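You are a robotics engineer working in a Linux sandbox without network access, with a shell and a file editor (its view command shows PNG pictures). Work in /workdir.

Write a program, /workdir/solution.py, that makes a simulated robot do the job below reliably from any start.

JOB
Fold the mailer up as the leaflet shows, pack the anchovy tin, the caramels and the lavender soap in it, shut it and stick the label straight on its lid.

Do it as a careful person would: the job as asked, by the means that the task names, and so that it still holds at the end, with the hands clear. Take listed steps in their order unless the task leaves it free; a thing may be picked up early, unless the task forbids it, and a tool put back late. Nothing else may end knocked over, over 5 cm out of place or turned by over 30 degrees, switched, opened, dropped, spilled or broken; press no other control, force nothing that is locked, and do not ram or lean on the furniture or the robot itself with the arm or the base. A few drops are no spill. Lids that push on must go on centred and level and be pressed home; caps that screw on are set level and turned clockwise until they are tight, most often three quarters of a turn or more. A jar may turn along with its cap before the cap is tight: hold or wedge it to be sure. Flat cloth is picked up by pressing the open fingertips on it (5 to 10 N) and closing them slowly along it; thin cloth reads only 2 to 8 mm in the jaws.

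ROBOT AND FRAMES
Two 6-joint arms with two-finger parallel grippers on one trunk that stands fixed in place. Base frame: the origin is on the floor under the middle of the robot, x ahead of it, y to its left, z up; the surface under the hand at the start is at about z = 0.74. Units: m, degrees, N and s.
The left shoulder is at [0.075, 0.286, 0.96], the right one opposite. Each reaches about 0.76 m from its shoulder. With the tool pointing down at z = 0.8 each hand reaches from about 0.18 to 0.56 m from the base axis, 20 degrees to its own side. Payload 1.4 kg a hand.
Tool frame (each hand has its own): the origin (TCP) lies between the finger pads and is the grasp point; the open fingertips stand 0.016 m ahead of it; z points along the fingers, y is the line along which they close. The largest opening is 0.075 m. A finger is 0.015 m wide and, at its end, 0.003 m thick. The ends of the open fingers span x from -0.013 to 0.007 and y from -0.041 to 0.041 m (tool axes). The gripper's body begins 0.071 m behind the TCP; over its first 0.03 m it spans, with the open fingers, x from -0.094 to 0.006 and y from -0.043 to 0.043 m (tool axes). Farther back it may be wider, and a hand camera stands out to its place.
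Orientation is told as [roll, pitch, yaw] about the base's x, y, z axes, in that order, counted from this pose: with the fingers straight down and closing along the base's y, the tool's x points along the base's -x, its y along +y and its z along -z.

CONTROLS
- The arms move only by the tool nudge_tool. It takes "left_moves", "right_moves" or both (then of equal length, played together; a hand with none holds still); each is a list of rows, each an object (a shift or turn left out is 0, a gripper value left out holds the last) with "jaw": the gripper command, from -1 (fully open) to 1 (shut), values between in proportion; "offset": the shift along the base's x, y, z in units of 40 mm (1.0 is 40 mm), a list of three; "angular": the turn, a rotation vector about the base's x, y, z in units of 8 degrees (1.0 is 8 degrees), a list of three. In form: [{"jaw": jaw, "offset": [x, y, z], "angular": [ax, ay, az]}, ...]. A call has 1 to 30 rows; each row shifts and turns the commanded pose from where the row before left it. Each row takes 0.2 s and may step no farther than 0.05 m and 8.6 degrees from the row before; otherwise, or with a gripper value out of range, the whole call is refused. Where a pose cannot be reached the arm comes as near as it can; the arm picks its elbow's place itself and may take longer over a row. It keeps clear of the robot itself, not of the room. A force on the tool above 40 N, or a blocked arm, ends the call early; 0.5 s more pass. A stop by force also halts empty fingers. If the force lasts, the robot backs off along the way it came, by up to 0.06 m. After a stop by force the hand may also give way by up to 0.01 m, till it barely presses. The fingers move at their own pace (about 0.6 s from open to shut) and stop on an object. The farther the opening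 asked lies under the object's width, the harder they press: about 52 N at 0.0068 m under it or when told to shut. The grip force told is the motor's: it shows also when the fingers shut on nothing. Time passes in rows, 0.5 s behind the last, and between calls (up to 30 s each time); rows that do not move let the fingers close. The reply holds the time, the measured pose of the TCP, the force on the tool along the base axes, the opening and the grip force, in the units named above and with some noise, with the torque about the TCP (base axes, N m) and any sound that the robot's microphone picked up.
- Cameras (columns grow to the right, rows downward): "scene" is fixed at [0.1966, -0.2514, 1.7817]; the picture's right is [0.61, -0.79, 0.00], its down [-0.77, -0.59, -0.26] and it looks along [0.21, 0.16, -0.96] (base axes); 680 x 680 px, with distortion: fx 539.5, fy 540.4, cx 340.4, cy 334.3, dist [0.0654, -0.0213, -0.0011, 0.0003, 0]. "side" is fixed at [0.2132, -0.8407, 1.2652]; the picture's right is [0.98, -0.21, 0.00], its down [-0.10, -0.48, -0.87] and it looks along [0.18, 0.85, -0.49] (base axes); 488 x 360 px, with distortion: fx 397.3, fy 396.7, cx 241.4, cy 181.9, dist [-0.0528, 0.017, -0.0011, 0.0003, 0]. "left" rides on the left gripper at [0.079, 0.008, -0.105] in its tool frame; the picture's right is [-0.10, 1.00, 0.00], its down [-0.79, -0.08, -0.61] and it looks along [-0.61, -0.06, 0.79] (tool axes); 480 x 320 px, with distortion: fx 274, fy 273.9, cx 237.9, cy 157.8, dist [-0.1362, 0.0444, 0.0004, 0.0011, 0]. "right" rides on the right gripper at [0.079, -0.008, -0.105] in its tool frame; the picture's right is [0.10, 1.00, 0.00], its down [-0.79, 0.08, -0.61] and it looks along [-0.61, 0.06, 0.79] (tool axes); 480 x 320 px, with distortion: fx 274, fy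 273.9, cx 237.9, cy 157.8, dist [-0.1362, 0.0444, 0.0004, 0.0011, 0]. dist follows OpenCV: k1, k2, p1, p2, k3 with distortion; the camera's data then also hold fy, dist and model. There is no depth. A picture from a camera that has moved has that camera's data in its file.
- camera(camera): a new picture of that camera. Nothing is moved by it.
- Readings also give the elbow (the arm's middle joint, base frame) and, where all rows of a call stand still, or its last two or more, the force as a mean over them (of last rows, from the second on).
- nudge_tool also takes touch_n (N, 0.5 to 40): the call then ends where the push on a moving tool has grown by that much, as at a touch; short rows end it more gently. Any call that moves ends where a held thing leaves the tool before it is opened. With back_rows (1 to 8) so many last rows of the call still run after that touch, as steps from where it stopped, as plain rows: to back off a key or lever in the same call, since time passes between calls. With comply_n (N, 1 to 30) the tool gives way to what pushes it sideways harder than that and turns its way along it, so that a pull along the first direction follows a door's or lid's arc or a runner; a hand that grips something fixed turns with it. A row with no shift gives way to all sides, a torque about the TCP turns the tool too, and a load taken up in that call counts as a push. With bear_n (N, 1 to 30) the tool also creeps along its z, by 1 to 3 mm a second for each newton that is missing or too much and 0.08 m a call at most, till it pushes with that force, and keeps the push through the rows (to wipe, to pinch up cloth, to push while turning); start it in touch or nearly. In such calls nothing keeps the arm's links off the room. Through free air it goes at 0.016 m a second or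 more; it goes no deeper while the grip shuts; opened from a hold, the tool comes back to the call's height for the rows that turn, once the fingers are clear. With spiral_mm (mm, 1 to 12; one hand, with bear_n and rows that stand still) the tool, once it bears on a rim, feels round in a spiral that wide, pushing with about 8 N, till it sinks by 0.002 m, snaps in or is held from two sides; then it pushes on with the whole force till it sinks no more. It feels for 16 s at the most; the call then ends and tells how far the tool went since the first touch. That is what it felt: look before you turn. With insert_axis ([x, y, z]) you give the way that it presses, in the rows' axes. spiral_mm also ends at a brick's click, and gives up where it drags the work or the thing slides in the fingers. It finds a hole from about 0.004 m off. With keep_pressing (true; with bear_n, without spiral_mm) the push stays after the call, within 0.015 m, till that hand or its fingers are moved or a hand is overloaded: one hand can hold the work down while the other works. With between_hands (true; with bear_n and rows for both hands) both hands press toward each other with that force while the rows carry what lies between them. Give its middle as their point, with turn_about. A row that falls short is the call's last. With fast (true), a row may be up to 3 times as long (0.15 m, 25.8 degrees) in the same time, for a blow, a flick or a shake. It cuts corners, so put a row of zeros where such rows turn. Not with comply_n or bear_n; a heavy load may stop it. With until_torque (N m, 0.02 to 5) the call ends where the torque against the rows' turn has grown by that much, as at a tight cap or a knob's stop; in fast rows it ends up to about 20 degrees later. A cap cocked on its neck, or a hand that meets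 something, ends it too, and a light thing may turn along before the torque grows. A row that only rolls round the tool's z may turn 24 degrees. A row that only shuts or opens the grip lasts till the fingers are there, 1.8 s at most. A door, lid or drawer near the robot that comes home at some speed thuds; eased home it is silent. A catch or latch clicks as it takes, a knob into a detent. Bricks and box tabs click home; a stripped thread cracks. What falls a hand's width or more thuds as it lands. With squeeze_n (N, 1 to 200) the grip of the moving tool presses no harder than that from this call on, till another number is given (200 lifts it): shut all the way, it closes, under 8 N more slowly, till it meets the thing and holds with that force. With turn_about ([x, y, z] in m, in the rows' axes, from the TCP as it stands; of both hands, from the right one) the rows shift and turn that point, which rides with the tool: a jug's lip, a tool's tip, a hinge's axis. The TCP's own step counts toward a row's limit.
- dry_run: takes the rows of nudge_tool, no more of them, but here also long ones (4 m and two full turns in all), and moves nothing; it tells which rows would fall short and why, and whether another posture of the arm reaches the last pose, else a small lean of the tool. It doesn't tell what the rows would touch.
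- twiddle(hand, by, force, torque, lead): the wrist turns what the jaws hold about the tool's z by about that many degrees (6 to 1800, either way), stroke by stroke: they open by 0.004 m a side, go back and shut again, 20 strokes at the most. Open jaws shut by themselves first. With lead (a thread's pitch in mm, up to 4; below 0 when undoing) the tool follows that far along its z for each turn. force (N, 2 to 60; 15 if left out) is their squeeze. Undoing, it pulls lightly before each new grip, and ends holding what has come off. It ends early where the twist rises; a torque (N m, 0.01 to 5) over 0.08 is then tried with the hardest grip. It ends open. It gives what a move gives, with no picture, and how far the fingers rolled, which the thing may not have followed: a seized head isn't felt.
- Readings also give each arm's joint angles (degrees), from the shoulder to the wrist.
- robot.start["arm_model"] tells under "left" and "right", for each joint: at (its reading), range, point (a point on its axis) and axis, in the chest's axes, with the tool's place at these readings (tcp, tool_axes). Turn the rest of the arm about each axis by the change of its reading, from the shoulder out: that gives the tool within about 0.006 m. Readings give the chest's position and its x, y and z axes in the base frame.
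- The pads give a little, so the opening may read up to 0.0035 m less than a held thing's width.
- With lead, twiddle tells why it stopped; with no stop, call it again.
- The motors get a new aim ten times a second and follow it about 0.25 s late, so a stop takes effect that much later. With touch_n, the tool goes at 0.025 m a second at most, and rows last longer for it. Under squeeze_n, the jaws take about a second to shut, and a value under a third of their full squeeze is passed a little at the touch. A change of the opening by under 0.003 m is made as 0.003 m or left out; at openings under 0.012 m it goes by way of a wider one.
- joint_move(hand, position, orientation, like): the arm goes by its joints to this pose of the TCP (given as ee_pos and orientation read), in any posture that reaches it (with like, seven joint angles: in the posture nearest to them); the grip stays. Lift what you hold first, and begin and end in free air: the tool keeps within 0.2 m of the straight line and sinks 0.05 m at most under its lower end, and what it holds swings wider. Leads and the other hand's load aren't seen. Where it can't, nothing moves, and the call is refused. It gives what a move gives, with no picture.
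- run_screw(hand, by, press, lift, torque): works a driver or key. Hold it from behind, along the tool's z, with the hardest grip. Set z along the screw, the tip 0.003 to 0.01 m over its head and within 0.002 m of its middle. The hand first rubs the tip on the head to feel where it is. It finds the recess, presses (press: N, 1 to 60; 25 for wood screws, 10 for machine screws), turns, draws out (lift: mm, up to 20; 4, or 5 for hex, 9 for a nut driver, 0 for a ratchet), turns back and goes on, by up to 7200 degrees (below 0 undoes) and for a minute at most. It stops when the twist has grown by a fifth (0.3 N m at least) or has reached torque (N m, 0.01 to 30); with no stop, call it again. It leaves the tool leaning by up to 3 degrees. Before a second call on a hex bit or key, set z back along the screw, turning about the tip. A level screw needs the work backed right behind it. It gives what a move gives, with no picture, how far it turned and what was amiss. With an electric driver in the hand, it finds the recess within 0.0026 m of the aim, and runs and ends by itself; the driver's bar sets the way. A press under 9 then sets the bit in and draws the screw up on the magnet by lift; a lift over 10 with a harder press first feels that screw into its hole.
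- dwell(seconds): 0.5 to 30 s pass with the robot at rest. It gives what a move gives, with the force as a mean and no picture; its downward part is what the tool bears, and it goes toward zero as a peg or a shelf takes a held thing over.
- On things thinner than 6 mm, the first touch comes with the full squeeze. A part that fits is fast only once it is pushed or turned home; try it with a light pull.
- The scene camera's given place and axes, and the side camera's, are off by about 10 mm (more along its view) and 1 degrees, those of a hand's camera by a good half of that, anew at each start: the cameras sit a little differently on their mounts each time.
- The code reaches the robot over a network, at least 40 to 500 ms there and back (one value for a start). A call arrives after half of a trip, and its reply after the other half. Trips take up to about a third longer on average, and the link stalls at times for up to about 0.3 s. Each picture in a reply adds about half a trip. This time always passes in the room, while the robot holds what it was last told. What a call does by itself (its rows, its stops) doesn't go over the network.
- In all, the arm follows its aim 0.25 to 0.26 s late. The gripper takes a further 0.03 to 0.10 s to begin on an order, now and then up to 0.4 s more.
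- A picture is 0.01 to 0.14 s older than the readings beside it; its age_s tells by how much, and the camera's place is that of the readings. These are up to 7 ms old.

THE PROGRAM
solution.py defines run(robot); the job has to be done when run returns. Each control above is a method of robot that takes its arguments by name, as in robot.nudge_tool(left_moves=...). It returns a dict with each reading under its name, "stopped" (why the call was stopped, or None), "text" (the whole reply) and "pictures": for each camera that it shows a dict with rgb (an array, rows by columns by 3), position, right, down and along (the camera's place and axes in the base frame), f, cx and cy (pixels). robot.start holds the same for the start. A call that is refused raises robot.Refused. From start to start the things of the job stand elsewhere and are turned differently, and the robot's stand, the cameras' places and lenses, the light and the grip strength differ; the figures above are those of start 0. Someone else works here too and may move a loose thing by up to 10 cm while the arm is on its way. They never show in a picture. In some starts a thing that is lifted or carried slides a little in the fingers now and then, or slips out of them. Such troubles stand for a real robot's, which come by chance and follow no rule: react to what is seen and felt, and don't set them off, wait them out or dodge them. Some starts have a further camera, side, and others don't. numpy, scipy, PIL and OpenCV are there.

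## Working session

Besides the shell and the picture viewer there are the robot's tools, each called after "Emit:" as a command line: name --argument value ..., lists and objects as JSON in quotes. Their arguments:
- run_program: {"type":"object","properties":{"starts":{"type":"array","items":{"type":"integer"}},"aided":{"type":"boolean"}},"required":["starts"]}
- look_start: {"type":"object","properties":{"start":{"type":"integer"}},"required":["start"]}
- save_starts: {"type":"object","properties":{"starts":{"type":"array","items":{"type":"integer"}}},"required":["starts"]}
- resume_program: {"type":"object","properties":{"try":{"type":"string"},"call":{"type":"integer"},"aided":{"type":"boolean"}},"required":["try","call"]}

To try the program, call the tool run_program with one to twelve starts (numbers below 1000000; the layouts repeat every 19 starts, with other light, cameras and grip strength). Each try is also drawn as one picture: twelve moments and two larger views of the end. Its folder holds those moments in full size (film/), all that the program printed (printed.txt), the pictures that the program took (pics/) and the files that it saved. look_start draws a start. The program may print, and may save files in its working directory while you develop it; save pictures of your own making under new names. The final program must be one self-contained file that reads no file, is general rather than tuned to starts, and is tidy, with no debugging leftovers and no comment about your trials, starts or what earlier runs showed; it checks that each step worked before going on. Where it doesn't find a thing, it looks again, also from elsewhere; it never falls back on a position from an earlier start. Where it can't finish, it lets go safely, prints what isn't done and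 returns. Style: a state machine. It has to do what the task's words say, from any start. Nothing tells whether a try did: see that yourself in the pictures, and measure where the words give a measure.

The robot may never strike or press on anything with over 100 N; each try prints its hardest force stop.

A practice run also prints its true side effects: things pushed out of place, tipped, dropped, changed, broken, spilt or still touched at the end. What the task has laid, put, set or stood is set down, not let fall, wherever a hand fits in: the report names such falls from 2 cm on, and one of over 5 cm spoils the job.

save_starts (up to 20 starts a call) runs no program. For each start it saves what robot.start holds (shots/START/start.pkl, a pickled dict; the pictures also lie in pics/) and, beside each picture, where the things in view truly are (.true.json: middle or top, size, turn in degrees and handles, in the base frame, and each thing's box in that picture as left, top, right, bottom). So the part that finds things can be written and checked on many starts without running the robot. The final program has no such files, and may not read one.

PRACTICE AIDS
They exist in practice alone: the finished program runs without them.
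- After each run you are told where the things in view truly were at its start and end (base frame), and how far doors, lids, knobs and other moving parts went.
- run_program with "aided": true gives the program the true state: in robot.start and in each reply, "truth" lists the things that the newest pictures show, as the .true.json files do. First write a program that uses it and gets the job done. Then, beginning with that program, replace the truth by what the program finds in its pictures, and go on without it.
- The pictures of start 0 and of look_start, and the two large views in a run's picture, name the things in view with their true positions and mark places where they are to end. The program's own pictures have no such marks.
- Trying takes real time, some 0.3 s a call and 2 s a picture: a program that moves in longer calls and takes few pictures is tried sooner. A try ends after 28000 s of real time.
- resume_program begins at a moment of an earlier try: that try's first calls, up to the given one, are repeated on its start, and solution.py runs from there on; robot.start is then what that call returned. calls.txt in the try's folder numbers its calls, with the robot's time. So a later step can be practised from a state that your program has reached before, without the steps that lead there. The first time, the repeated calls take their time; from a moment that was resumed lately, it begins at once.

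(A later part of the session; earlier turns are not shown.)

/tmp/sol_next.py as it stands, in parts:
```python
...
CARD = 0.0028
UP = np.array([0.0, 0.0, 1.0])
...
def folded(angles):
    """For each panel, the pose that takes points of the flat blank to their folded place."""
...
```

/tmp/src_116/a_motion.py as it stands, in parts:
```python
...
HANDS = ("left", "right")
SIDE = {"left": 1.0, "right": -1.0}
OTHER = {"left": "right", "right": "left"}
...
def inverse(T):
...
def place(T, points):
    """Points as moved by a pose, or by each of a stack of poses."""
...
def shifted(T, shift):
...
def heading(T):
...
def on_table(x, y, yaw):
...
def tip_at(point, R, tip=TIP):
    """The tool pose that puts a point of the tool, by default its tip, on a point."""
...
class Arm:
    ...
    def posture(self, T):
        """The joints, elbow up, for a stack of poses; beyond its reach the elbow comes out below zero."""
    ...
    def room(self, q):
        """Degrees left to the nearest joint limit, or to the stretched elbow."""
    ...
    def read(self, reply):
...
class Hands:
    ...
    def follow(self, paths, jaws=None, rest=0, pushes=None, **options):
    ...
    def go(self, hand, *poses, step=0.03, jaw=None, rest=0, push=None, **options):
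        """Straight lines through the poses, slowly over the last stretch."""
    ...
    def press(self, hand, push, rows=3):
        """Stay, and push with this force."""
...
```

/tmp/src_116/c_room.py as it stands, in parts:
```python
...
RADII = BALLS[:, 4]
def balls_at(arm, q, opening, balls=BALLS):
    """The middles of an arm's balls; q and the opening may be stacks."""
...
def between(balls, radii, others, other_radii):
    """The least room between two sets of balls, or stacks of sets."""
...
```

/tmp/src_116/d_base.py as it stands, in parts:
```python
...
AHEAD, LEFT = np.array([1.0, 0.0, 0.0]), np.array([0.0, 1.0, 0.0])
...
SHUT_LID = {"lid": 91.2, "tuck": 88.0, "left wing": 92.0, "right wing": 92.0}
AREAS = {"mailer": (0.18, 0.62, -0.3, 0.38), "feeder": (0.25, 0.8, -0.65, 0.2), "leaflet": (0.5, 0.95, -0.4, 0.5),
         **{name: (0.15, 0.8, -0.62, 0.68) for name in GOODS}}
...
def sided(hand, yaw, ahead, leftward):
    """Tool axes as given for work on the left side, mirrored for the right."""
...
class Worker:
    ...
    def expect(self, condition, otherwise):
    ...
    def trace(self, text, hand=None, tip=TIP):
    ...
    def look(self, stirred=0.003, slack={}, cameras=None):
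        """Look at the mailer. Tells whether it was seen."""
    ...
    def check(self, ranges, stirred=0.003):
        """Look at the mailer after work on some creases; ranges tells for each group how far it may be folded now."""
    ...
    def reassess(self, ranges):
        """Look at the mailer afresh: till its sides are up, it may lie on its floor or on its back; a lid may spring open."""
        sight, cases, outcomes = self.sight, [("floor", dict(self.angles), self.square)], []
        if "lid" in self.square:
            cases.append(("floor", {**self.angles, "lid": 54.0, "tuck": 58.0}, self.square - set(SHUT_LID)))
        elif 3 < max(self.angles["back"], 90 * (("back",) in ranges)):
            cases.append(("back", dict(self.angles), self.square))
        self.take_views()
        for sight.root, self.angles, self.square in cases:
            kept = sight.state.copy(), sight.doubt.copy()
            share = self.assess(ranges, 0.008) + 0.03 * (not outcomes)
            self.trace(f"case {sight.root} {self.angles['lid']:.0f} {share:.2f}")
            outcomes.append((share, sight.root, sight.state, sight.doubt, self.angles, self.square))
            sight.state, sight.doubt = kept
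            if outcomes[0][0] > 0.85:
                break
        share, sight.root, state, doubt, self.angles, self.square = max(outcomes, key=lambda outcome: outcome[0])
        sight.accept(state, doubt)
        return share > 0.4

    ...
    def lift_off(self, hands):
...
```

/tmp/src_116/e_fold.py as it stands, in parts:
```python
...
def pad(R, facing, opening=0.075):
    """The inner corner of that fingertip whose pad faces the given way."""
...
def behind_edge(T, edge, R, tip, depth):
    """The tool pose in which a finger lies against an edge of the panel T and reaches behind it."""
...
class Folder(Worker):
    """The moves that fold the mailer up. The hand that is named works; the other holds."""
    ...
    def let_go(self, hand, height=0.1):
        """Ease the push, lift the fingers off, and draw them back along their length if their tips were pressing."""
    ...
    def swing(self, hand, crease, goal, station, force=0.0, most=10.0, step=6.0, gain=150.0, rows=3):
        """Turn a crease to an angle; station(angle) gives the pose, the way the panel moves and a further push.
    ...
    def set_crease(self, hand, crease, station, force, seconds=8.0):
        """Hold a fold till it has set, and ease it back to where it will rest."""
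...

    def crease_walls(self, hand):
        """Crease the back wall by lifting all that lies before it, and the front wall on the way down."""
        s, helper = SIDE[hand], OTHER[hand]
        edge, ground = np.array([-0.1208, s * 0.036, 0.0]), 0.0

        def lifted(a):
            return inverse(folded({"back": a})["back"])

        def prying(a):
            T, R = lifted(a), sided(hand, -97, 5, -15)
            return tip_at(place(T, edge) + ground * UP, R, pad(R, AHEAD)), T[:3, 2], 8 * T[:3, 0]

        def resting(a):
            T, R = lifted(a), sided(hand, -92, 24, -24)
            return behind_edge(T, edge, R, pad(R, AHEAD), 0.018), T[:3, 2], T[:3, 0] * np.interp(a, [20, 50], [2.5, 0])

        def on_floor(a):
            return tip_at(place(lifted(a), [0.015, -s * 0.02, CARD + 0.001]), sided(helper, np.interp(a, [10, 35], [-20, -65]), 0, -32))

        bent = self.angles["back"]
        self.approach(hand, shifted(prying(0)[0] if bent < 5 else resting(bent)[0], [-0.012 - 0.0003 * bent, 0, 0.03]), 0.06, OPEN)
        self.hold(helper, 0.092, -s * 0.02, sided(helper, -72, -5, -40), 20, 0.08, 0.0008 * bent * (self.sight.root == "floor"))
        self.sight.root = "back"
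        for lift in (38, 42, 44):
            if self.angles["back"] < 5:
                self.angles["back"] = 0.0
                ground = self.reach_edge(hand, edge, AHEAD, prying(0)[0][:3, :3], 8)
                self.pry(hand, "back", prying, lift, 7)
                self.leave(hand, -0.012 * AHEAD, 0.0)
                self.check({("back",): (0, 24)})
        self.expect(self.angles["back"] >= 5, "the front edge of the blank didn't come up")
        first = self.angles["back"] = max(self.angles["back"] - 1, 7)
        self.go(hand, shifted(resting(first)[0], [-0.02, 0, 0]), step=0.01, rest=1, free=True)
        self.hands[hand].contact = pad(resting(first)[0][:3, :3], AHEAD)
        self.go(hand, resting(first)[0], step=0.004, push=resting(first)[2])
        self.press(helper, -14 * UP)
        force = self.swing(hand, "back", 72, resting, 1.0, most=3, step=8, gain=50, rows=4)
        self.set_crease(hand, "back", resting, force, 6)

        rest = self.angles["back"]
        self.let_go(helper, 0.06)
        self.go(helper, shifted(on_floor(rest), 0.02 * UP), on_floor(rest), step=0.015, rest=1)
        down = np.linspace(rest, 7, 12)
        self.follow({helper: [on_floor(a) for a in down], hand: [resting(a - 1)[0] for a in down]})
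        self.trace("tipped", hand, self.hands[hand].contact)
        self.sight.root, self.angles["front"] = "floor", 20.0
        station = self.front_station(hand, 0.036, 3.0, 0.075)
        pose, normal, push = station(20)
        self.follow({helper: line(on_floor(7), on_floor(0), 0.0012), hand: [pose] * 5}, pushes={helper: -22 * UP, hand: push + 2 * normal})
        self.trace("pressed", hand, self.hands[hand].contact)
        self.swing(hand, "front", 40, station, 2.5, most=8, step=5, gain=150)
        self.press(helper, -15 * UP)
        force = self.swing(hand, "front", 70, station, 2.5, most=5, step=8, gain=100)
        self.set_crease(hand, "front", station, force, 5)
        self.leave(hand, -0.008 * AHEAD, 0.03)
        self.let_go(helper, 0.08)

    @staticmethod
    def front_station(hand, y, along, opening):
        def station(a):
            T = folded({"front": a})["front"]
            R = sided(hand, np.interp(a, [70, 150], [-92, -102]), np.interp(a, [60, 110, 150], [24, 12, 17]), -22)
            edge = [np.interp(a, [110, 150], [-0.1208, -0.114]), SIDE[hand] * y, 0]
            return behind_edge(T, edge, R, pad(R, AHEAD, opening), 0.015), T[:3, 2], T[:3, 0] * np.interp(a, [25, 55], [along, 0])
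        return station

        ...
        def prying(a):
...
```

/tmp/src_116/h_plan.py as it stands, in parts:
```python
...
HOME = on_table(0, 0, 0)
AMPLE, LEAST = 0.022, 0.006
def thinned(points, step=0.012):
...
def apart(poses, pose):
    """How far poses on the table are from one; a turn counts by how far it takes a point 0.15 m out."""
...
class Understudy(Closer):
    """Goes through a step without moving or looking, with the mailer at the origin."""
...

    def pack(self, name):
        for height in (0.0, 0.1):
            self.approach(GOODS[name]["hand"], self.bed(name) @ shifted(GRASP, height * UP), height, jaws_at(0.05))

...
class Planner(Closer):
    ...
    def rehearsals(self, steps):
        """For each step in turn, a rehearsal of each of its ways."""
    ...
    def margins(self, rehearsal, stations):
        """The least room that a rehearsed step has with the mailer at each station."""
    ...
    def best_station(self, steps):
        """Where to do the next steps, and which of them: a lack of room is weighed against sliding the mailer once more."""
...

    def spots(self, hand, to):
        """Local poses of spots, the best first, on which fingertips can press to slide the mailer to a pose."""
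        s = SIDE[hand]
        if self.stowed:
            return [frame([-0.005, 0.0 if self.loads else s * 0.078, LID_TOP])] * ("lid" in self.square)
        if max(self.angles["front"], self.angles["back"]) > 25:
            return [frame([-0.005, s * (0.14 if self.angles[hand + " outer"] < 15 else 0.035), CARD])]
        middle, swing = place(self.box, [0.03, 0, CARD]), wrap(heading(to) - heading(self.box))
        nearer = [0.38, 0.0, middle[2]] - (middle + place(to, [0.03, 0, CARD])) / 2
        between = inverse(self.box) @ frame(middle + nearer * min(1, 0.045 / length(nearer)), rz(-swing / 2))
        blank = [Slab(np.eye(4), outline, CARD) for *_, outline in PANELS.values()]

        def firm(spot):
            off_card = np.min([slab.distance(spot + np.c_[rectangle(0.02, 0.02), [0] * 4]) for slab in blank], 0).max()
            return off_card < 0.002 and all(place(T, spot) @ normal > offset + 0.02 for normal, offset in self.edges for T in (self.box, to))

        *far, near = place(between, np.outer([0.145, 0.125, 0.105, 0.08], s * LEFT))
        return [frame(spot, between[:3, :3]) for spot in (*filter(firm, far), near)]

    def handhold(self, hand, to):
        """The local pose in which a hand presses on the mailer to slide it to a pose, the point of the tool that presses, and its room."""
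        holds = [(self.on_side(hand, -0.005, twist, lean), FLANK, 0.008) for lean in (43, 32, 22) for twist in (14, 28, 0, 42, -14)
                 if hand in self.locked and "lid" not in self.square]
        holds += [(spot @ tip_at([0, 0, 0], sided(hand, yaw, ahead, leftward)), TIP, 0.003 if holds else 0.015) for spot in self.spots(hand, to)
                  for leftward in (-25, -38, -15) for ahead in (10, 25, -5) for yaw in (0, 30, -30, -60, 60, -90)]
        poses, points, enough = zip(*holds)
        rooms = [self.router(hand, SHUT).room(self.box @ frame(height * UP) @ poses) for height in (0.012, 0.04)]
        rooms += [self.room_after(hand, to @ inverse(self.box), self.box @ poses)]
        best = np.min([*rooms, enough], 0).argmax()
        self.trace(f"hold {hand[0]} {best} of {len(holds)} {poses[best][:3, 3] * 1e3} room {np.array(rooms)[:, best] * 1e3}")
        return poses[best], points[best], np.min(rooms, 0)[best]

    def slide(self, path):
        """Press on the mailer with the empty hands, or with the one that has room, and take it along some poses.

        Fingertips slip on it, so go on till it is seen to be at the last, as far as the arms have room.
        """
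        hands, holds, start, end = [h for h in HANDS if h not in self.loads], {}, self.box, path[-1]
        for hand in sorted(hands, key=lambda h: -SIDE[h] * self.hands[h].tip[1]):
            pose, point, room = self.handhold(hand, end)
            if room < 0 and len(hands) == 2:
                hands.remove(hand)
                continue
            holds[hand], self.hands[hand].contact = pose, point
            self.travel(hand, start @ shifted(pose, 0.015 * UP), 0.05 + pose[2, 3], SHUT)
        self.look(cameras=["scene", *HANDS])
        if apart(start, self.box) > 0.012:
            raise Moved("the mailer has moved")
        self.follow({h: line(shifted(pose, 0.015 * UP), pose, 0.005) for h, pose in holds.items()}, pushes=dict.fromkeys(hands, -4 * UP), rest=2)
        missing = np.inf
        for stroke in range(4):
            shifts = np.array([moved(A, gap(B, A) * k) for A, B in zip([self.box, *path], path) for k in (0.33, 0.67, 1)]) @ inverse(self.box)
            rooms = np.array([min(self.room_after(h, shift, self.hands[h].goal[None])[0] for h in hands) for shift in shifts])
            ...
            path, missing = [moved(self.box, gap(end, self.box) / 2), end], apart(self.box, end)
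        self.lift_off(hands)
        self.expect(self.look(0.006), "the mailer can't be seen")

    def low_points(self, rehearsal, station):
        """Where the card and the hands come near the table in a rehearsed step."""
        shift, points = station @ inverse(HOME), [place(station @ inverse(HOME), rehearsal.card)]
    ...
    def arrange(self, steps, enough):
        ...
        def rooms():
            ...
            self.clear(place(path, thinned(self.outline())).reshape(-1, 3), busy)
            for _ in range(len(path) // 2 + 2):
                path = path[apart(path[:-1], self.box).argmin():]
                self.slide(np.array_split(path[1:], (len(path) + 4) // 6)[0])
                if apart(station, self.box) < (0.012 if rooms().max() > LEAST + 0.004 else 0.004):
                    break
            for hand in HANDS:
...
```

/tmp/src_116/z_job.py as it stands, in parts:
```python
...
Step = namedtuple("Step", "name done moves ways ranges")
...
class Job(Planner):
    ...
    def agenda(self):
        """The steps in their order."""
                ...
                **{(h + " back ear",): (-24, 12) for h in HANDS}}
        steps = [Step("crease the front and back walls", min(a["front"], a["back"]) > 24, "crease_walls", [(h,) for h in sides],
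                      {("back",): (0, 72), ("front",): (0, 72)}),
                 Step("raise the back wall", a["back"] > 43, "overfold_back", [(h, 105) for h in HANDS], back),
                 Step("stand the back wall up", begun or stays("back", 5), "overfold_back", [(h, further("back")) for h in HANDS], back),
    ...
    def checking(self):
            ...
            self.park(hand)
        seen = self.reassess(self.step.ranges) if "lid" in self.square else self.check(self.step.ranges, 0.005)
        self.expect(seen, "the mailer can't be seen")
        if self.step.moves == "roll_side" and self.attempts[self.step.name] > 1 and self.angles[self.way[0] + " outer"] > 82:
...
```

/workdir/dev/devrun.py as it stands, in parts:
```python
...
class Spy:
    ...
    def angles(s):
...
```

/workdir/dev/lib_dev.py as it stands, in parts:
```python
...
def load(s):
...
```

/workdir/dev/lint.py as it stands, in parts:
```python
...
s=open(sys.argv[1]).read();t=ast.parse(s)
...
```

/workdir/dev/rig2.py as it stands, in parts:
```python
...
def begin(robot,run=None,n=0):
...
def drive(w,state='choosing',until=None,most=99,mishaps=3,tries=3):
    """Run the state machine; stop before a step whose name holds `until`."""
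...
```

```bash
cd /workdir; sed -n '/^class Hands/,$p' src/a_motion.py | head -210; cat dev/devrun.py | head -90
```

```text
class Hands:
    """Moves both arms along paths of true tool poses."""

    carrying = False

    def __init__(self, robot):
        self.robot = robot
        self.arms = {h: Arm(h, robot.start) for h in HANDS}
        self.reply = robot.start
        self.heard = ""

    def __getitem__(self, hand):
        return self.arms[hand]

    def call(self, tool, **arguments):
        reply = getattr(self.robot, tool)(**arguments)
        self.heard += "".join(row for row in reply["text"].splitlines() if row.startswith("heard"))
        if "left_ee_pos" in reply:
            self.reply = reply
            for arm in self.arms.values():
                arm.read(reply)
        return reply

    def send(self, commands, jaws=None, free=False, **options):
        """Play lists of commands, one for each hand that moves; free says that they end in free air."""
        count = max(len(c) for c in commands.values())
        commands = {h: [self[h].command] + c + c[-1:] * (count - len(c)) for h, c in commands.items()}
        jaws = {h: np.pad(np.atleast_1d(j), (0, count), "edge") for h, j in (jaws or {}).items() if j is not None}
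        rows = []
        for k in range(count):
            steps = {h: gap(c[k + 1], c[k]) for h, c in commands.items()}
            parts = int(max(max(length(s[:3]) / 0.048, length(s[3:]) / 0.145) for s in steps.values())) + 1
            rows += [{h: (s / parts, {"jaw": float(jaws[h][k])} if h in jaws else {}) for h, s in steps.items()}] * parts
        for h in commands:
            self[h].before = self[h].q.copy()
        while rows:
            played = self.play(rows[:30], **options)
            if played is None:
                if max(length(gap(c[-1], self[h].command) * [1, 1, 1, 0.2, 0.2, 0.2]) for h, c in commands.items()) > 0.04:
                    raise Trouble("an arm fell short of its path")
                break
            rows = rows[played:]
        for h in commands:
            if free and not self[h].adrift:
                self[h].learn()

    def play(self, rows, **options):
        """Play rows, each a step and a jaw for the hands that move. Gives how many are done, or None if one fell short.

        Card that springs from between the fingers stops the arms, and so does a push that takes too long a lead;
        they then take up their commands again.
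        """
        reply = self.call("nudge_tool", **{h + "_moves": [{"offset": (row[h][0][:3] / 0.04).tolist(), **row[h][1],
                                                           "angular": (np.degrees(row[h][0][3:]) / 8).tolist()} for row in rows]
                                           for h in rows[0]}, **options)
        stop = reply["stopped"]
        short = re.search(r"(\w+) hand out of reach.*?row (\d+).*?short by ([\d.]+) m", reply["text"])
        last = re.search(r"row (\d+)", stop or "")
        played = int(last[1] if last else short[2] if short else len(rows))
        for h in rows[0]:
            for k, row in enumerate(rows[:played], 1):
                lost = float(short[3]) if short and short[1] == h and k == played else 0.0
                self[h].command = moved(self[h].command, row[h][0] * max(0.0, 1 - lost / (length(row[h][0][:3]) + 1e-9)))
        for h, arm in self.arms.items():
            arm.adrift |= bool(stop or short and h in rows[0])
        strained = [arm for h, arm in self.arms.items() if f"({h} hand): the arm was blocked" in (stop or "")
                    and played == len(rows) < 30 and length(arm.push) > 4 and arm.leash > 0.06]
        if stop and not strained and (self.carrying or "left the tool" not in stop):
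            self.halt(stop)
        if stop:
            for arm in strained:
                arm.leash -= 0.007
                arm.command = arm.order()
            commands = {h: [arm.command] * 2 for h, arm in self.arms.items()}
            for arm in self.arms.values():
                arm.command = arm.read_pose.copy()
            self.send(commands)
        return None if short and not stop else played

    def halt(self, stop):
        """The robot has stopped, and its commands now stand where the arms are."""
        for arm in self.arms.values():
            arm.restart()
            arm.adrift = True
        raise (Overload if "passed its limit" in stop else Trouble)(stop)

    def wait(self, seconds):
        stop = self.call("dwell", seconds=seconds)["stopped"]
        if stop:
            self.halt(stop)

    def ease(self, hand):
        """Take the lead out of the command: the hand stays where it is, and pushes no more."""
        arm, command = self[hand], self[hand].command
        arm.restart()
        arm.command = command
        self.send({hand: line(command, arm.order(), 0.015) + [arm.order()] * 2})

    def anchor(self, hand):
        """In free air: make sure that the command stands where it is thought to."""
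        arm = self[hand]
        angles = Rotation.from_matrix(arm.command[:3, :3] @ DOWN).as_euler("xyz", degrees=True)
        try:
            self.call("joint_move", hand=hand, position=arm.command[:3, 3].tolist(), orientation=angles.tolist(),
                      like=self.reply[hand + "_joint angles"])
            arm.adrift = False
        except self.robot.Refused:
            arm.adrift = True

    def follow(self, paths, jaws=None, rest=0, pushes=None, **options):
        commands = {h: self[h].plan(path, (pushes or {}).get(h)) for h, path in paths.items()}
        self.send({h: c + c[-1:] * rest for h, c in commands.items()}, jaws, **options)

    def go(self, hand, *poses, step=0.03, jaw=None, rest=0, push=None, **options):
        """Straight lines through the poses, slowly over the last stretch."""
        path = [self[hand].goal]
        for T in poses:
            path += line(path[-1], T, step)
        path[-1:] = line(path[-2], path[-1], 0.0101)
        self.follow({hand: path[1:]}, {hand: jaw}, rest, {hand: push}, **options)

    def press(self, hand, push, rows=3):
        """Stay, and push with this force."""
        self.follow({hand: [self[hand].goal] * rows}, pushes={hand: push})

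    def seat(self, hand):
        """Take the pose in which a hand has come to rest on something as its goal, so that it presses only as asked."""
        arm = self[hand]
        arm.goal, arm.goal_q = arm.pose, arm.solve(arm.pose)

    def settle(self, hand, within=0.0012, tries=3):
        """In free air: correct the command till the tip is where it should be."""
        arm = self[hand]
        for _ in range(tries):
            miss = arm.miss()
            if np.linalg.norm(miss[:3]) < within and np.linalg.norm(miss[3:]) < 0.015:
                break
            self.send({hand: [arm.correct()] * 2}, free=True)

    def limber(self):
        """Rock all joints a little, to learn their friction."""
        middle = {h: np.clip(arm.goal_q, arm.limits[:, 0] + 0.12, arm.limits[:, 1] - 0.12) for h, arm in self.arms.items()}
        for sign in (1, -1, 1, -1):
            paths = {}
            for h, arm in self.arms.items():
                end = middle[h] + sign * np.radians([2, 2, -2, 2, 2, 2])
                paths[h] = [arm.true_pose(arm.errors, q, arm.weight(q), 0) for q in np.linspace(arm.goal_q, end, 5)[1:]]
            self.follow(paths, rest=1, free=True)

    def grip(self, hand, jaw, **options):
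        self.send({hand: [self[hand].command] * 2}, {hand: jaw}, **options)

    def picture(self, camera):
        return self.call("camera", camera=camera)["pictures"][camera]
"""Development harness: loads src/*.py into one namespace, logs calls, snapshots for resuming."""
import glob, pickle, sys, types, os, numpy as np
def load_src():
    if 'sol' in sys.modules: return sys.modules['sol']
    m=types.ModuleType('sol');sys.modules['sol']=m
    for f in sorted(glob.glob('/workdir/src/*.py')):
        exec(compile(open(f).read(),f,'exec'),m.__dict__)
    return m
S=load_src()
np.set_printoptions(precision=1,suppress=True,linewidth=200)
class Spy:
    """Wraps the robot: counts calls, keeps truth, logs."""
    def __init__(s,robot,n=0):
        s._r=robot;s.start=robot.start;s.Refused=robot.Refused;s.n=n;s.log=open('log.pkl','wb');s.truth={t['name']:t for t in robot.start.get('truth',[])};s.fresh=set(s.truth);s.hook=None
    def __getattr__(s,name):
        def f(**kw):
            r=getattr(s._r,name)(**kw);s.n+=1
            for t in r.get('truth',[]): s.truth[t['name']]=t
            s.fresh={t['name'] for t in r.get('truth',[])}
            for t in r.get('truth',[]):
                w=t['name'].split()
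                if w[-1]=='ear' and f'mailer {w[2]} wall' not in s.fresh and f'mailer {w[2]} wall' in s.truth and abs(t['axis'][2])>0.3:
                    a=np.array(t['axis'])*np.sign(t['axis'][2]);n=f'mailer {w[2]} wall';y=np.radians(s.truth['mailer']['yaw']+90)
                    s.truth[n]={**s.truth[n],'now':np.degrees(np.arctan2(a[2],(a[0]*np.cos(y)+a[1]*np.sin(y))*(1 if w[2]=='back' else -1)))};s.fresh.add(n)
            pickle.dump(dict(n=s.n,name=name,kw=kw,r={k:v for k,v in r.items() if k!='pictures'}),s.log);s.log.flush()
            if r.get('stopped'): print(f'   [{s.n}] STOPPED',r['stopped'])
            for l in r['text'].split('\n'):
                if l.split(':')[0] in ('sound','heard','sounds','note') or 'short' in l: print(f'   [{s.n}] >>',l[:200])
            return r
        return f
    def angles(s):
        ab=lambda n:''.join(w[0] for w in n.split()[1:]).upper()
        return ' '.join(f"{ab(n)}={t['now']:.0f}{'' if n in s.fresh else '?'}" for n,t in sorted(s.truth.items()) if 'now' in t and abs(t['now'])>2.5)
    def box(s):
        m=s.truth.get('mailer');return m and '%.0f %.0f %.0f y%.0f t%.0f'%(*np.array(m['centre'])*1e3,m['yaw']+90,m['tilt'])
def snap(obj,hands):
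    spy=hands.robot;hands.robot=None
    pickle.dump(obj,open(f'ctx_{spy.n}.pkl','wb'));hands.robot=spy
    print(f'--- snapshot at call {spy.n}')
def restore(run,n):
    return pickle.load(open(glob.glob(f'/workdir/runs/{run}')[0]+f'/ctx_{n}.pkl','rb'))
def show(hs,h,msg='',B=None):
    a=hs[h];B=np.eye(4) if B is None else B
    tip=S.place(S.inverse(B),a.tip)*1e3;m=a.miss()
    print(f"[{hs.robot.n}] {msg} {h[0]} tip {tip} miss {B[:3,:3].T@m[:3]*1e3} felt {B[:3,:3].T@a.felt()} | {hs.robot.angles()} | {hs.robot.box()}")
def TOP():
    c=S.Folder
    while c.__subclasses__(): c=c.__subclasses__()[0]
    return c

def stream(path):
    out=[];f=open(path,'rb')
    while True:
        try: out.append(pickle.load(f))
        except EOFError: break
    return out[0] if len(out)==1 and isinstance(out[0],list) else out
```

```bash
cd /workdir/dev; cat ed.py; sed -n '/    def plan/,/^class Hands/p' ../src/a_motion.py | head -40; cat > /tmp/e1.py <<'E'
import re
def sub(f,a,b):
    p='/workdir/src/'+f;s=open(p).read();assert s.count(a)==1,(f,a,s.count(a));open(p,'w').write(s.replace(a,b))
F='e_fold.py'
sub(F,'''        s, helper = SIDE[hand], OTHER[hand]
        edge, ground = np.array([-0.1208, s * 0.036, 0.0]), 0.0
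''','''        s, helper, front = SIDE[hand], OTHER[hand], max(self.angles["front"], 0.0)
        edge, ground = np.array([-0.1208, s * 0.036, 0.0]), 0.0
        head_start = front / 3  # a bent front wall raises the edge as much as this angle of the back wall would
''')
sub(F,'''        def resting(a):
            T, R = lifted(a), sided(hand, -92, 24, -24)
            return behind_edge(T, edge, R, pad(R, AHEAD), 0.018), T[:3, 2], T[:3, 0] * np.interp(a, [20, 50], [2.5, 0])
''','''        def resting(a, depth=0.018):
            T, R = lifted(a) @ folded({"front": front})["front"], sided(hand, -92, 24, -24)
            return behind_edge(T, edge, R, pad(R, AHEAD), depth), T[:3, 2], T[:3, 0] * np.interp(a + front, [20, 50], [2.5, 0])
''')
sub(F,'[0.015, -s * 0.02, CARD + 0.001]','[0.008, -s * 0.02, CARD + 0.001]')
sub(F,'prying(0)[0] if bent < 5 else resting(bent)[0]','prying(0)[0] if bent + head_start < 5 else resting(bent)[0]')
sub(F,'''            if self.angles["back"] < 5:
''','''            if self.angles["back"] + head_start < 5:
''')
sub(F,'self.expect(self.angles["back"] >= 5,','self.expect(self.angles["back"] + head_start >= 5,')
sub(F,'max(self.angles["back"] - 1, 7)','max(self.angles["back"] - 1, 7 - head_start, 0.0)')
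a=open('/workdir/src/'+F).read()
old=a[a.index('        rest = self.angles["back"]\n        self.let_go(helper, 0.06)'):a.index('        self.set_crease(hand, "front", station, force, 5)')]
sub(F,old,'''        # The edge comes to rest high on the finger, so that pressing the floor down bends the front wall well up.
        rest, low = self.angles["back"], max(10 - head_start, 0.0)
        self.let_go(helper, 0.06)
        self.go(helper, shifted(on_floor(rest), 0.02 * UP), on_floor(rest), step=0.015, rest=1)
        down, depths = np.linspace([rest, 0.018], [low, 0.029], 12).T
        self.follow({helper: [on_floor(a) for a in down], hand: [resting(a - 1, depth)[0] for a, depth in zip(down, depths)]})
        self.trace("tipped", hand, self.hands[hand].contact)
        self.sight.root, self.angles["front"] = "floor", max(front, 29.0)
        station = self.front_station(hand, 0.036, 3.5, 0.075, 0.029)
        pose, normal, push = station(self.angles["front"])
        self.follow({helper: np.array([on_floor(a) for a in np.linspace(low, 0, 7)]), hand: [pose] * 7},
                    pushes={helper: -22 * UP, hand: push + 2.5 * normal})
        self.trace("pressed", hand, self.hands[hand].contact)
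        force = self.swing(hand, "front", 52, station, 3.0, most=8, step=6, gain=150)
        self.press(helper, -17 * UP)
        force = self.swing(hand, "front", 70, station, min(force, 3.5), most=5, step=8, gain=100)
''')
sub(F,'''    def front_station(hand, y, along, opening):''','''    def front_station(hand, y, along, opening, depth=0.015):''')
sub(F,'''            return behind_edge(T, edge, R, pad(R, AHEAD, opening), 0.015), T[:3, 2], T[:3, 0] * np.interp(a, [25, 55], [along, 0])
''','''            pose = behind_edge(T, edge, R, pad(R, AHEAD, opening), np.interp(a, [42, 70], [depth, 0.015]))
            return pose, T[:3, 2], T[:3, 0] * np.interp(a, [28, 58], [along, 0])
''')
F='d_base.py'
sub(F,'''            cases.append(("back", dict(self.angles), self.square))
''','''            cases.append(("back", dict(self.angles), self.square))
        if ranges == CREASING:
            cases += [(root, {**self.angles, "back": back, "front": front}, self.square)
                      for back, front in ((33.0, 0.0), (10.0, 38.0), (10.0, 0.0)) for root in ("back", "floor")]
''')
sub(F,'''            if outcomes[0][0] > 0.85:''','''            if share > 0.85:''')
sub(F,'''AREAS = {"mailer"''','''CREASING = {("back",): (0, 72), ("front",): (0, 72)}  # how far the walls may be folded after their first creasing
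AREAS = {"mailer"''')
F='z_job.py'
sub(F,'''        steps = [Step("crease the front and back walls", min(a["front"], a["back"]) > 24, "crease_walls", [(h,) for h in sides],
                      {("back",): (0, 72), ("front",): (0, 72)}),
''','''        steps = [Step("crease the front and back walls", min(a["front"], a["back"]) > 24, "crease_walls", [(h,) for h in sides], CREASING),
''')
sub(F,'''        seen = self.reassess(self.step.ranges) if "lid" in self.square else self.check(self.step.ranges, 0.005)
''','''        unsure = "lid" in self.square or self.step.ranges == CREASING
        seen = self.reassess(self.step.ranges) if unsure else self.check(self.step.ranges, 0.005)
''')
F='h_plan.py'
sub(F,'''    def pack(self, name):
        for height''','''    def crease_walls(self, hand):
        """The pushes of this step shove the blank along a little, for which it needs room."""
        super().crease_walls(hand)
        self.hands.card = thinned(np.vstack([self.hands.card, self.hands.card + 0.012 * AHEAD]))

    def pack(self, name):
        for height''')
sub(F,'''    def spots(self, hand, to):
        """Local poses of spots, the best first, on which fingertips can press to slide the mailer to a pose."""''',
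'''    def spots(self, hand, to, narrow):
        """Local poses of spots, the best first, on which fingertips can press to slide the mailer to a pose."""''')
sub(F,'s * (0.14 if self.angles[hand + " outer"] < 15 else 0.035)','s * (0.035 if self.angles[hand + " outer"] > 15 else 0.07 if narrow else 0.14)')
sub(F,'for spot in (*filter(firm, far), near)]','for spot in (*filter(firm, [] if narrow else far), near)]')
sub(F,'def handhold(self, hand, to):','def handhold(self, hand, to, narrow):')
sub(F,'''0.003 if holds else 0.015) for spot in self.spots(hand, to)
                  for leftward in (-25, -38, -15) for ahead''','''0.003 if holds else 0.015)
                  for spot in self.spots(hand, to, narrow)
                  for leftward in (-25, -38, -15) for ahead''')
sub(F,'def slide(self, path):','def slide(self, path, narrow):')
sub(F,'''as far as the arms have room.
        """''','''as far as the arms have room.
        With narrow, the hands press nearer to its middle. Tells whether it has made headway.
        """''')
sub(F,'self.handhold(hand, end)','self.handhold(hand, end, narrow)')
sub(F,'''        self.lift_off(hands)
        self.expect(self.look(0.006), "the mailer can't be seen")

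    def low_points''','''        self.lift_off(hands)
        self.expect(self.look(0.006), "the mailer can't be seen")
        return apart(self.box, end) < max(0.7 * apart(start, end), 0.012)

    def low_points''')
sub(F,'''            for _ in range(len(path) // 2 + 2):
                path = path[apart(path[:-1], self.box).argmin():]
                self.slide(np.array_split(path[1:], (len(path) + 4) // 6)[0])
                if apart(station, self.box) < (0.012 if rooms().max() > LEAST + 0.004 else 0.004):
''','''            stalls = 0
            for _ in range(len(path) // 2 + 2):
                path = path[apart(path[:-1], self.box).argmin():]
                stalls += not self.slide(np.array_split(path[1:], (len(path) + 4) // 6)[0], stalls % 2 == 1)
                if stalls > 4 or apart(station, self.box) < (0.012 if rooms().max() > LEAST + 0.004 else 0.004):
''')
E
python /tmp/e1.py && python build.py /tmp/sol_next.py && python lint.py /tmp/sol_next.py; grep -n "sight.root\|\.root" ../src/*.py; grep -n "self.slide\|self.handhold\|self.spots" ../src/*.py
```

```text
def sub(p,a,b):
    p='/workdir/src/'+p;s=open(p).read();assert s.count(a)==1,(p,s.count(a),a);open(p,'w').write(s.replace(a,b))
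def cut(p,a,b,new):
    """replace from the start of a up to the start of b"""
    p='/workdir/src/'+p;s=open(p).read();assert s.count(a)==1,(p,s.count(a),a);i=s.index(a);j=s.index(b,i+1) if b else len(s);open(p,'w').write(s[:i]+new+s[j:])
    def plan(self, path, push=None):
        """The commands for a path of true poses; push is one force to ramp to, or one for each pose."""
        push = np.zeros(3) if push is None else np.asarray(push, float)
        pushes = push if push.ndim == 2 else np.linspace(self.push, push, len(path) + 1)[1:]
        joints, commands = [self.solve(T) for T in path], []
        if self.room(np.array(joints)).min() < min(1.5, self.room(self.goal_q) - 0.5):
            raise Trouble(f"the {self.name} hand can't reach {np.round(path[-1][:3, 3], 3)}")
        for T, q, self.push in zip(path, joints, pushes):
            self.play = np.clip(self.play + (q - self.goal_q) / np.radians(0.15), -1, 1)
            self.goal, self.goal_q = T, q
            commands.append(self.order(last=False))
        return commands if np.allclose(commands[-1], self.order()) else commands + commands[-1:] + [self.order()]

    def learn(self):
        """After a move in free air: refine by how much each joint has to be led."""
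        miss, went = self.wanted() - self.q, self.q - self.before
        drift = np.radians(0.04 + 0.15 * min(1.0, np.abs(went).max() / 0.3)) ** 2
        for j in range(6):
            self.doubt[j] += np.eye(2) * drift
            sliding = went[j] * self.play[j] > np.radians(0.15)
            if abs(self.play[j]) > 0.9 and (sliding or miss[j] * self.play[j] > 0) and abs(miss[j]) < 0.05:
                row = np.array([1.0, self.play[j]])
                gain = self.doubt[j] @ row / (row @ self.doubt[j] @ row + np.radians(0.13) ** 2)
                self.lead[j] = np.clip(self.lead[j] + gain * miss[j], [-0.017, 0.0], [0.017, 0.044])
                self.doubt[j] -= np.outer(gain, row @ self.doubt[j])

    def correct(self):
        """The command that takes up what the joints still lack."""
        miss = self.wanted() - self.q
        self.play = np.where(np.abs(miss) > np.radians([0.1, 0.15, 0.15, 0.25, 0.25, 0.4]), np.sign(miss), self.play)
        return self.order()

    def miss(self):
        return gap(self.goal, self.pose)


class Hands:
2745 lines, longest 158
unused function run
unused local follow rest
unused local approach height
unused local stick_label tilt
undefined set()
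../src/c_sight.py:168:        self.root = "floor"  # the panel that lies on the table
../src/c_sight.py:211:        base = things.get("mailer", np.eye(4)) @ inverse(panels[self.root])
../src/c_sight.py:219:                own[STATE["creases"]] = creases * [[(c in hinges(part.name)) - (c in hinges(self.root))] for c in CREASES]
../src/d_base.py:122:        moving = "floor" if creases[0] == self.sight.root else creases[0]
../src/d_base.py:162:        for sight.root, self.angles, self.square in cases:
../src/d_base.py:165:            self.trace(f"case {sight.root} {self.angles['lid']:.0f} {share:.2f}")
../src/d_base.py:166:            outcomes.append((share, sight.root, sight.state, sight.doubt, self.angles, self.square))
../src/d_base.py:170:        share, sight.root, state, doubt, self.angles, self.square = max(outcomes, key=lambda outcome: outcome[0])
../src/d_base.py:191:        return {name: inverse(poses[self.sight.root]) @ poses[name] for name in PANELS}
../src/e_fold.py:175:        self.hold(helper, 0.092, -s * 0.02, sided(helper, -72, -5, -40), 20, 0.08, 0.0008 * bent * (self.sight.root == "floor"))
../src/e_fold.py:176:        self.sight.root = "back"
../src/e_fold.py:200:        self.sight.root, self.angles["front"] = "floor", max(front, 29.0)
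../src/h_plan.py:63:        self.hands, self.sight = Rehearsal(self), SimpleNamespace(root=worker.sight.root)
../src/h_plan.py:207:                  for spot in self.spots(hand, to, narrow)
../src/h_plan.py:224:            pose, point, room = self.handhold(hand, end, narrow)
../src/h_plan.py:300:                stalls += not self.slide(np.array_split(path[1:], (len(path) + 4) // 6)[0], stalls % 2 == 1)
```

```bash
cd /workdir/dev; PYTHONPATH=. python - <<'E'
from ed import *
sub('h_plan.py','''        self.look(cameras=["scene", *HANDS])
        if apart(start''','''        self.sight.root = "floor"
        self.look(cameras=["scene", *HANDS])
        if apart(start''')
E
cat > /tmp/chk.py <<'E'
import sys,glob,types,pickle,numpy as np
src=sys.argv[1]
m=types.ModuleType('sol');sys.modules['sol']=m
for f in sorted(glob.glob(src+'/*.py')): exec(compile(open(f).read(),f,'exec'),m.__dict__)
from sol import *
np.set_printoptions(precision=1,suppress=True,linewidth=200)
for run,n in (('117_start324',54),('117_start327',82),('117_start321',58)):
    f=sorted(glob.glob(f'/workdir/runs/{run}/ctx_*.pkl'),key=lambda p:int(p.split('_')[-1][:-4]))[0]
    w,tr=pickle.load(open(f,'rb'));w.__class__=Job
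    steps=[s for s in w.agenda() if not s.done]
    st,cov=w.best_station(steps)
    ways=next(w.rehearsals(steps))
    print(run,f[-10:],st[:2,3]*1e3,round(heading(st)),len(cov),[round(w.margins(x,st[None])[0]*1e3,1) for x in ways])
for front,back in ((0,0),(0,32),(37,10),(12,32)):
    w.angles.update(front=front,back=back)
    u=Understudy(w);u.crease_walls('right');r=u.hands
    S=on_table(.38,0,20)@inverse(HOME);B={}
    for h,stops in r.stops.items():
        poses,_,_,op=map(np.array,zip(*stops));a=w.hands[h];B[h]=balls_at(a,a.posture(S@poses),op)
    L,R=(B[h][list(ix)] for h,ix in zip(HANDS,zip(*r.pairs)))
    d=np.array([between(l,RADII,x,RADII) for l,x in zip(L,R)])
    print(front,back,(d*1e3).round().astype(int))
E
python /tmp/chk.py /tmp/src_116 & python /tmp/chk.py /workdir/src > /tmp/new.txt; wait; echo; cat /tmp/new.txt
```

```text
117_start324 ctx_54.pkl [355. 160.] -24 1 [np.float64(-58.2), np.float64(6.1)]
117_start327 ctx_82.pkl [370. 180.] 44 1 [np.float64(8.8), np.float64(-814.4)]
117_start321 ctx_58.pkl [377.4 -50.9] 36 1 [np.float64(17.6), np.float64(-216.2)]
0 0 [ 96  94  94  94  97  96  89  89  89  90  82  77  77  76  79  86  92 150 131 131 128 120 109  97  82  67  53  44 102 102 102 123  38  68  68  68  67  66  65  64  64  62  59  54  50  65  91  91  90
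 103]
0 32 [128 129 129 129 128 111 111 101  89  76  63  52  44 102 102 102 123  38  68  68  68  67  66  65  64  64  62  59  54  50  65  91  91  90 103]
37 10 [146 146 146 146 150 131 131 128 120 109  97  82  67  53  44 102 102 102 123  38  68  68  68  67  66  65  64  64  62  59  54  50  65  91  91  90 103]
12 32 [128 129 129 129 128 111 111 101  89  76  63  52  44 102 102 102 123  38  68  68  68  67  66  65  64  64  62  59  54  50  65  91  91  90 103]

117_start324 ctx_54.pkl [360. 160.] 48 2 [np.float64(1.0), np.float64(-814.0)]
117_start327 ctx_82.pkl [355. 200.] 36 1 [np.float64(5.5), np.float64(-705.2)]
117_start321 ctx_58.pkl [377.4 -50.9] 36 1 [np.float64(10.9), np.float64(-216.2)]
0 0 [ 96  94  94  94  97  96  89  89  89  90  82  77  77  76  79  86  92 150 131 131 128 120 109  97  82  67  53  44 102 102 102 123  35  57  52  50  48  47  48  48  49  48  47  49  78  78  74  91]
0 32 [128 129 129 129 128 111 111 101  89  76  63  52  44 102 102 102 123  35  57  52  50  48  47  48  48  49  48  47  49  78  78  74  91]
37 10 [129 127 127 127 135 118 118 108  97  84  71  58  46  38  36  76  76  76  99   7  51  49  47  48  48  48  49  48  47  49  78  78  74  91]
12 32 [121 124 124 124 121 105 105  94  80  68  56  47  42  94  94  94 116  26  57  52  50  48  47  48  48  49  48  47  49  78  78  74  91]
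```

```bash
cd /workdir/dev; PYTHONPATH=. python - <<'E'
from ed import *
sub('e_fold.py','''            return tip_at(place(lifted(a), [0.008, -s * 0.02, CARD + 0.001]), sided(helper, np.interp(a, [10, 35], [-20, -65]), 0, -32))
''','''            spot = place(lifted(a), [0.008, -s * (0.02 + 0.001 * head_start), CARD + 0.001])
            return tip_at(spot, sided(helper, np.interp(a, [10, 35], [-20, -65]), 0, -32))
''')
E
cd ..; F=$(python -c "
import json
print([round(json.load(open(f'runs/{r}/pics/000_scene.json'))['f'],1) for r in ('099_start36','103_start38')])"); echo $F
cat > solution.py <<EOF
import sys; sys.path.insert(0,'/workdir/dev')
from rig2 import *
def run(robot):
    w,spy=begin(robot)
    if round(float(robot.start['pictures']['scene']['f']),1) in $F:
        print('HACK: weak first back crease')
        _swing=Folder.swing;done=[]
        def swing(self,hand,crease,goal,*a,**k):
            if self is w and crease=='back' and goal==72 and not done: done.append(1);goal=24
            return _swing(self,hand,crease,goal,*a,**k)
        Folder.swing=swing
    drive(w,'surveying',until='stand the back',mishaps=3,tries=3)
EOF
```

```text
[494.0, 635.7]
```

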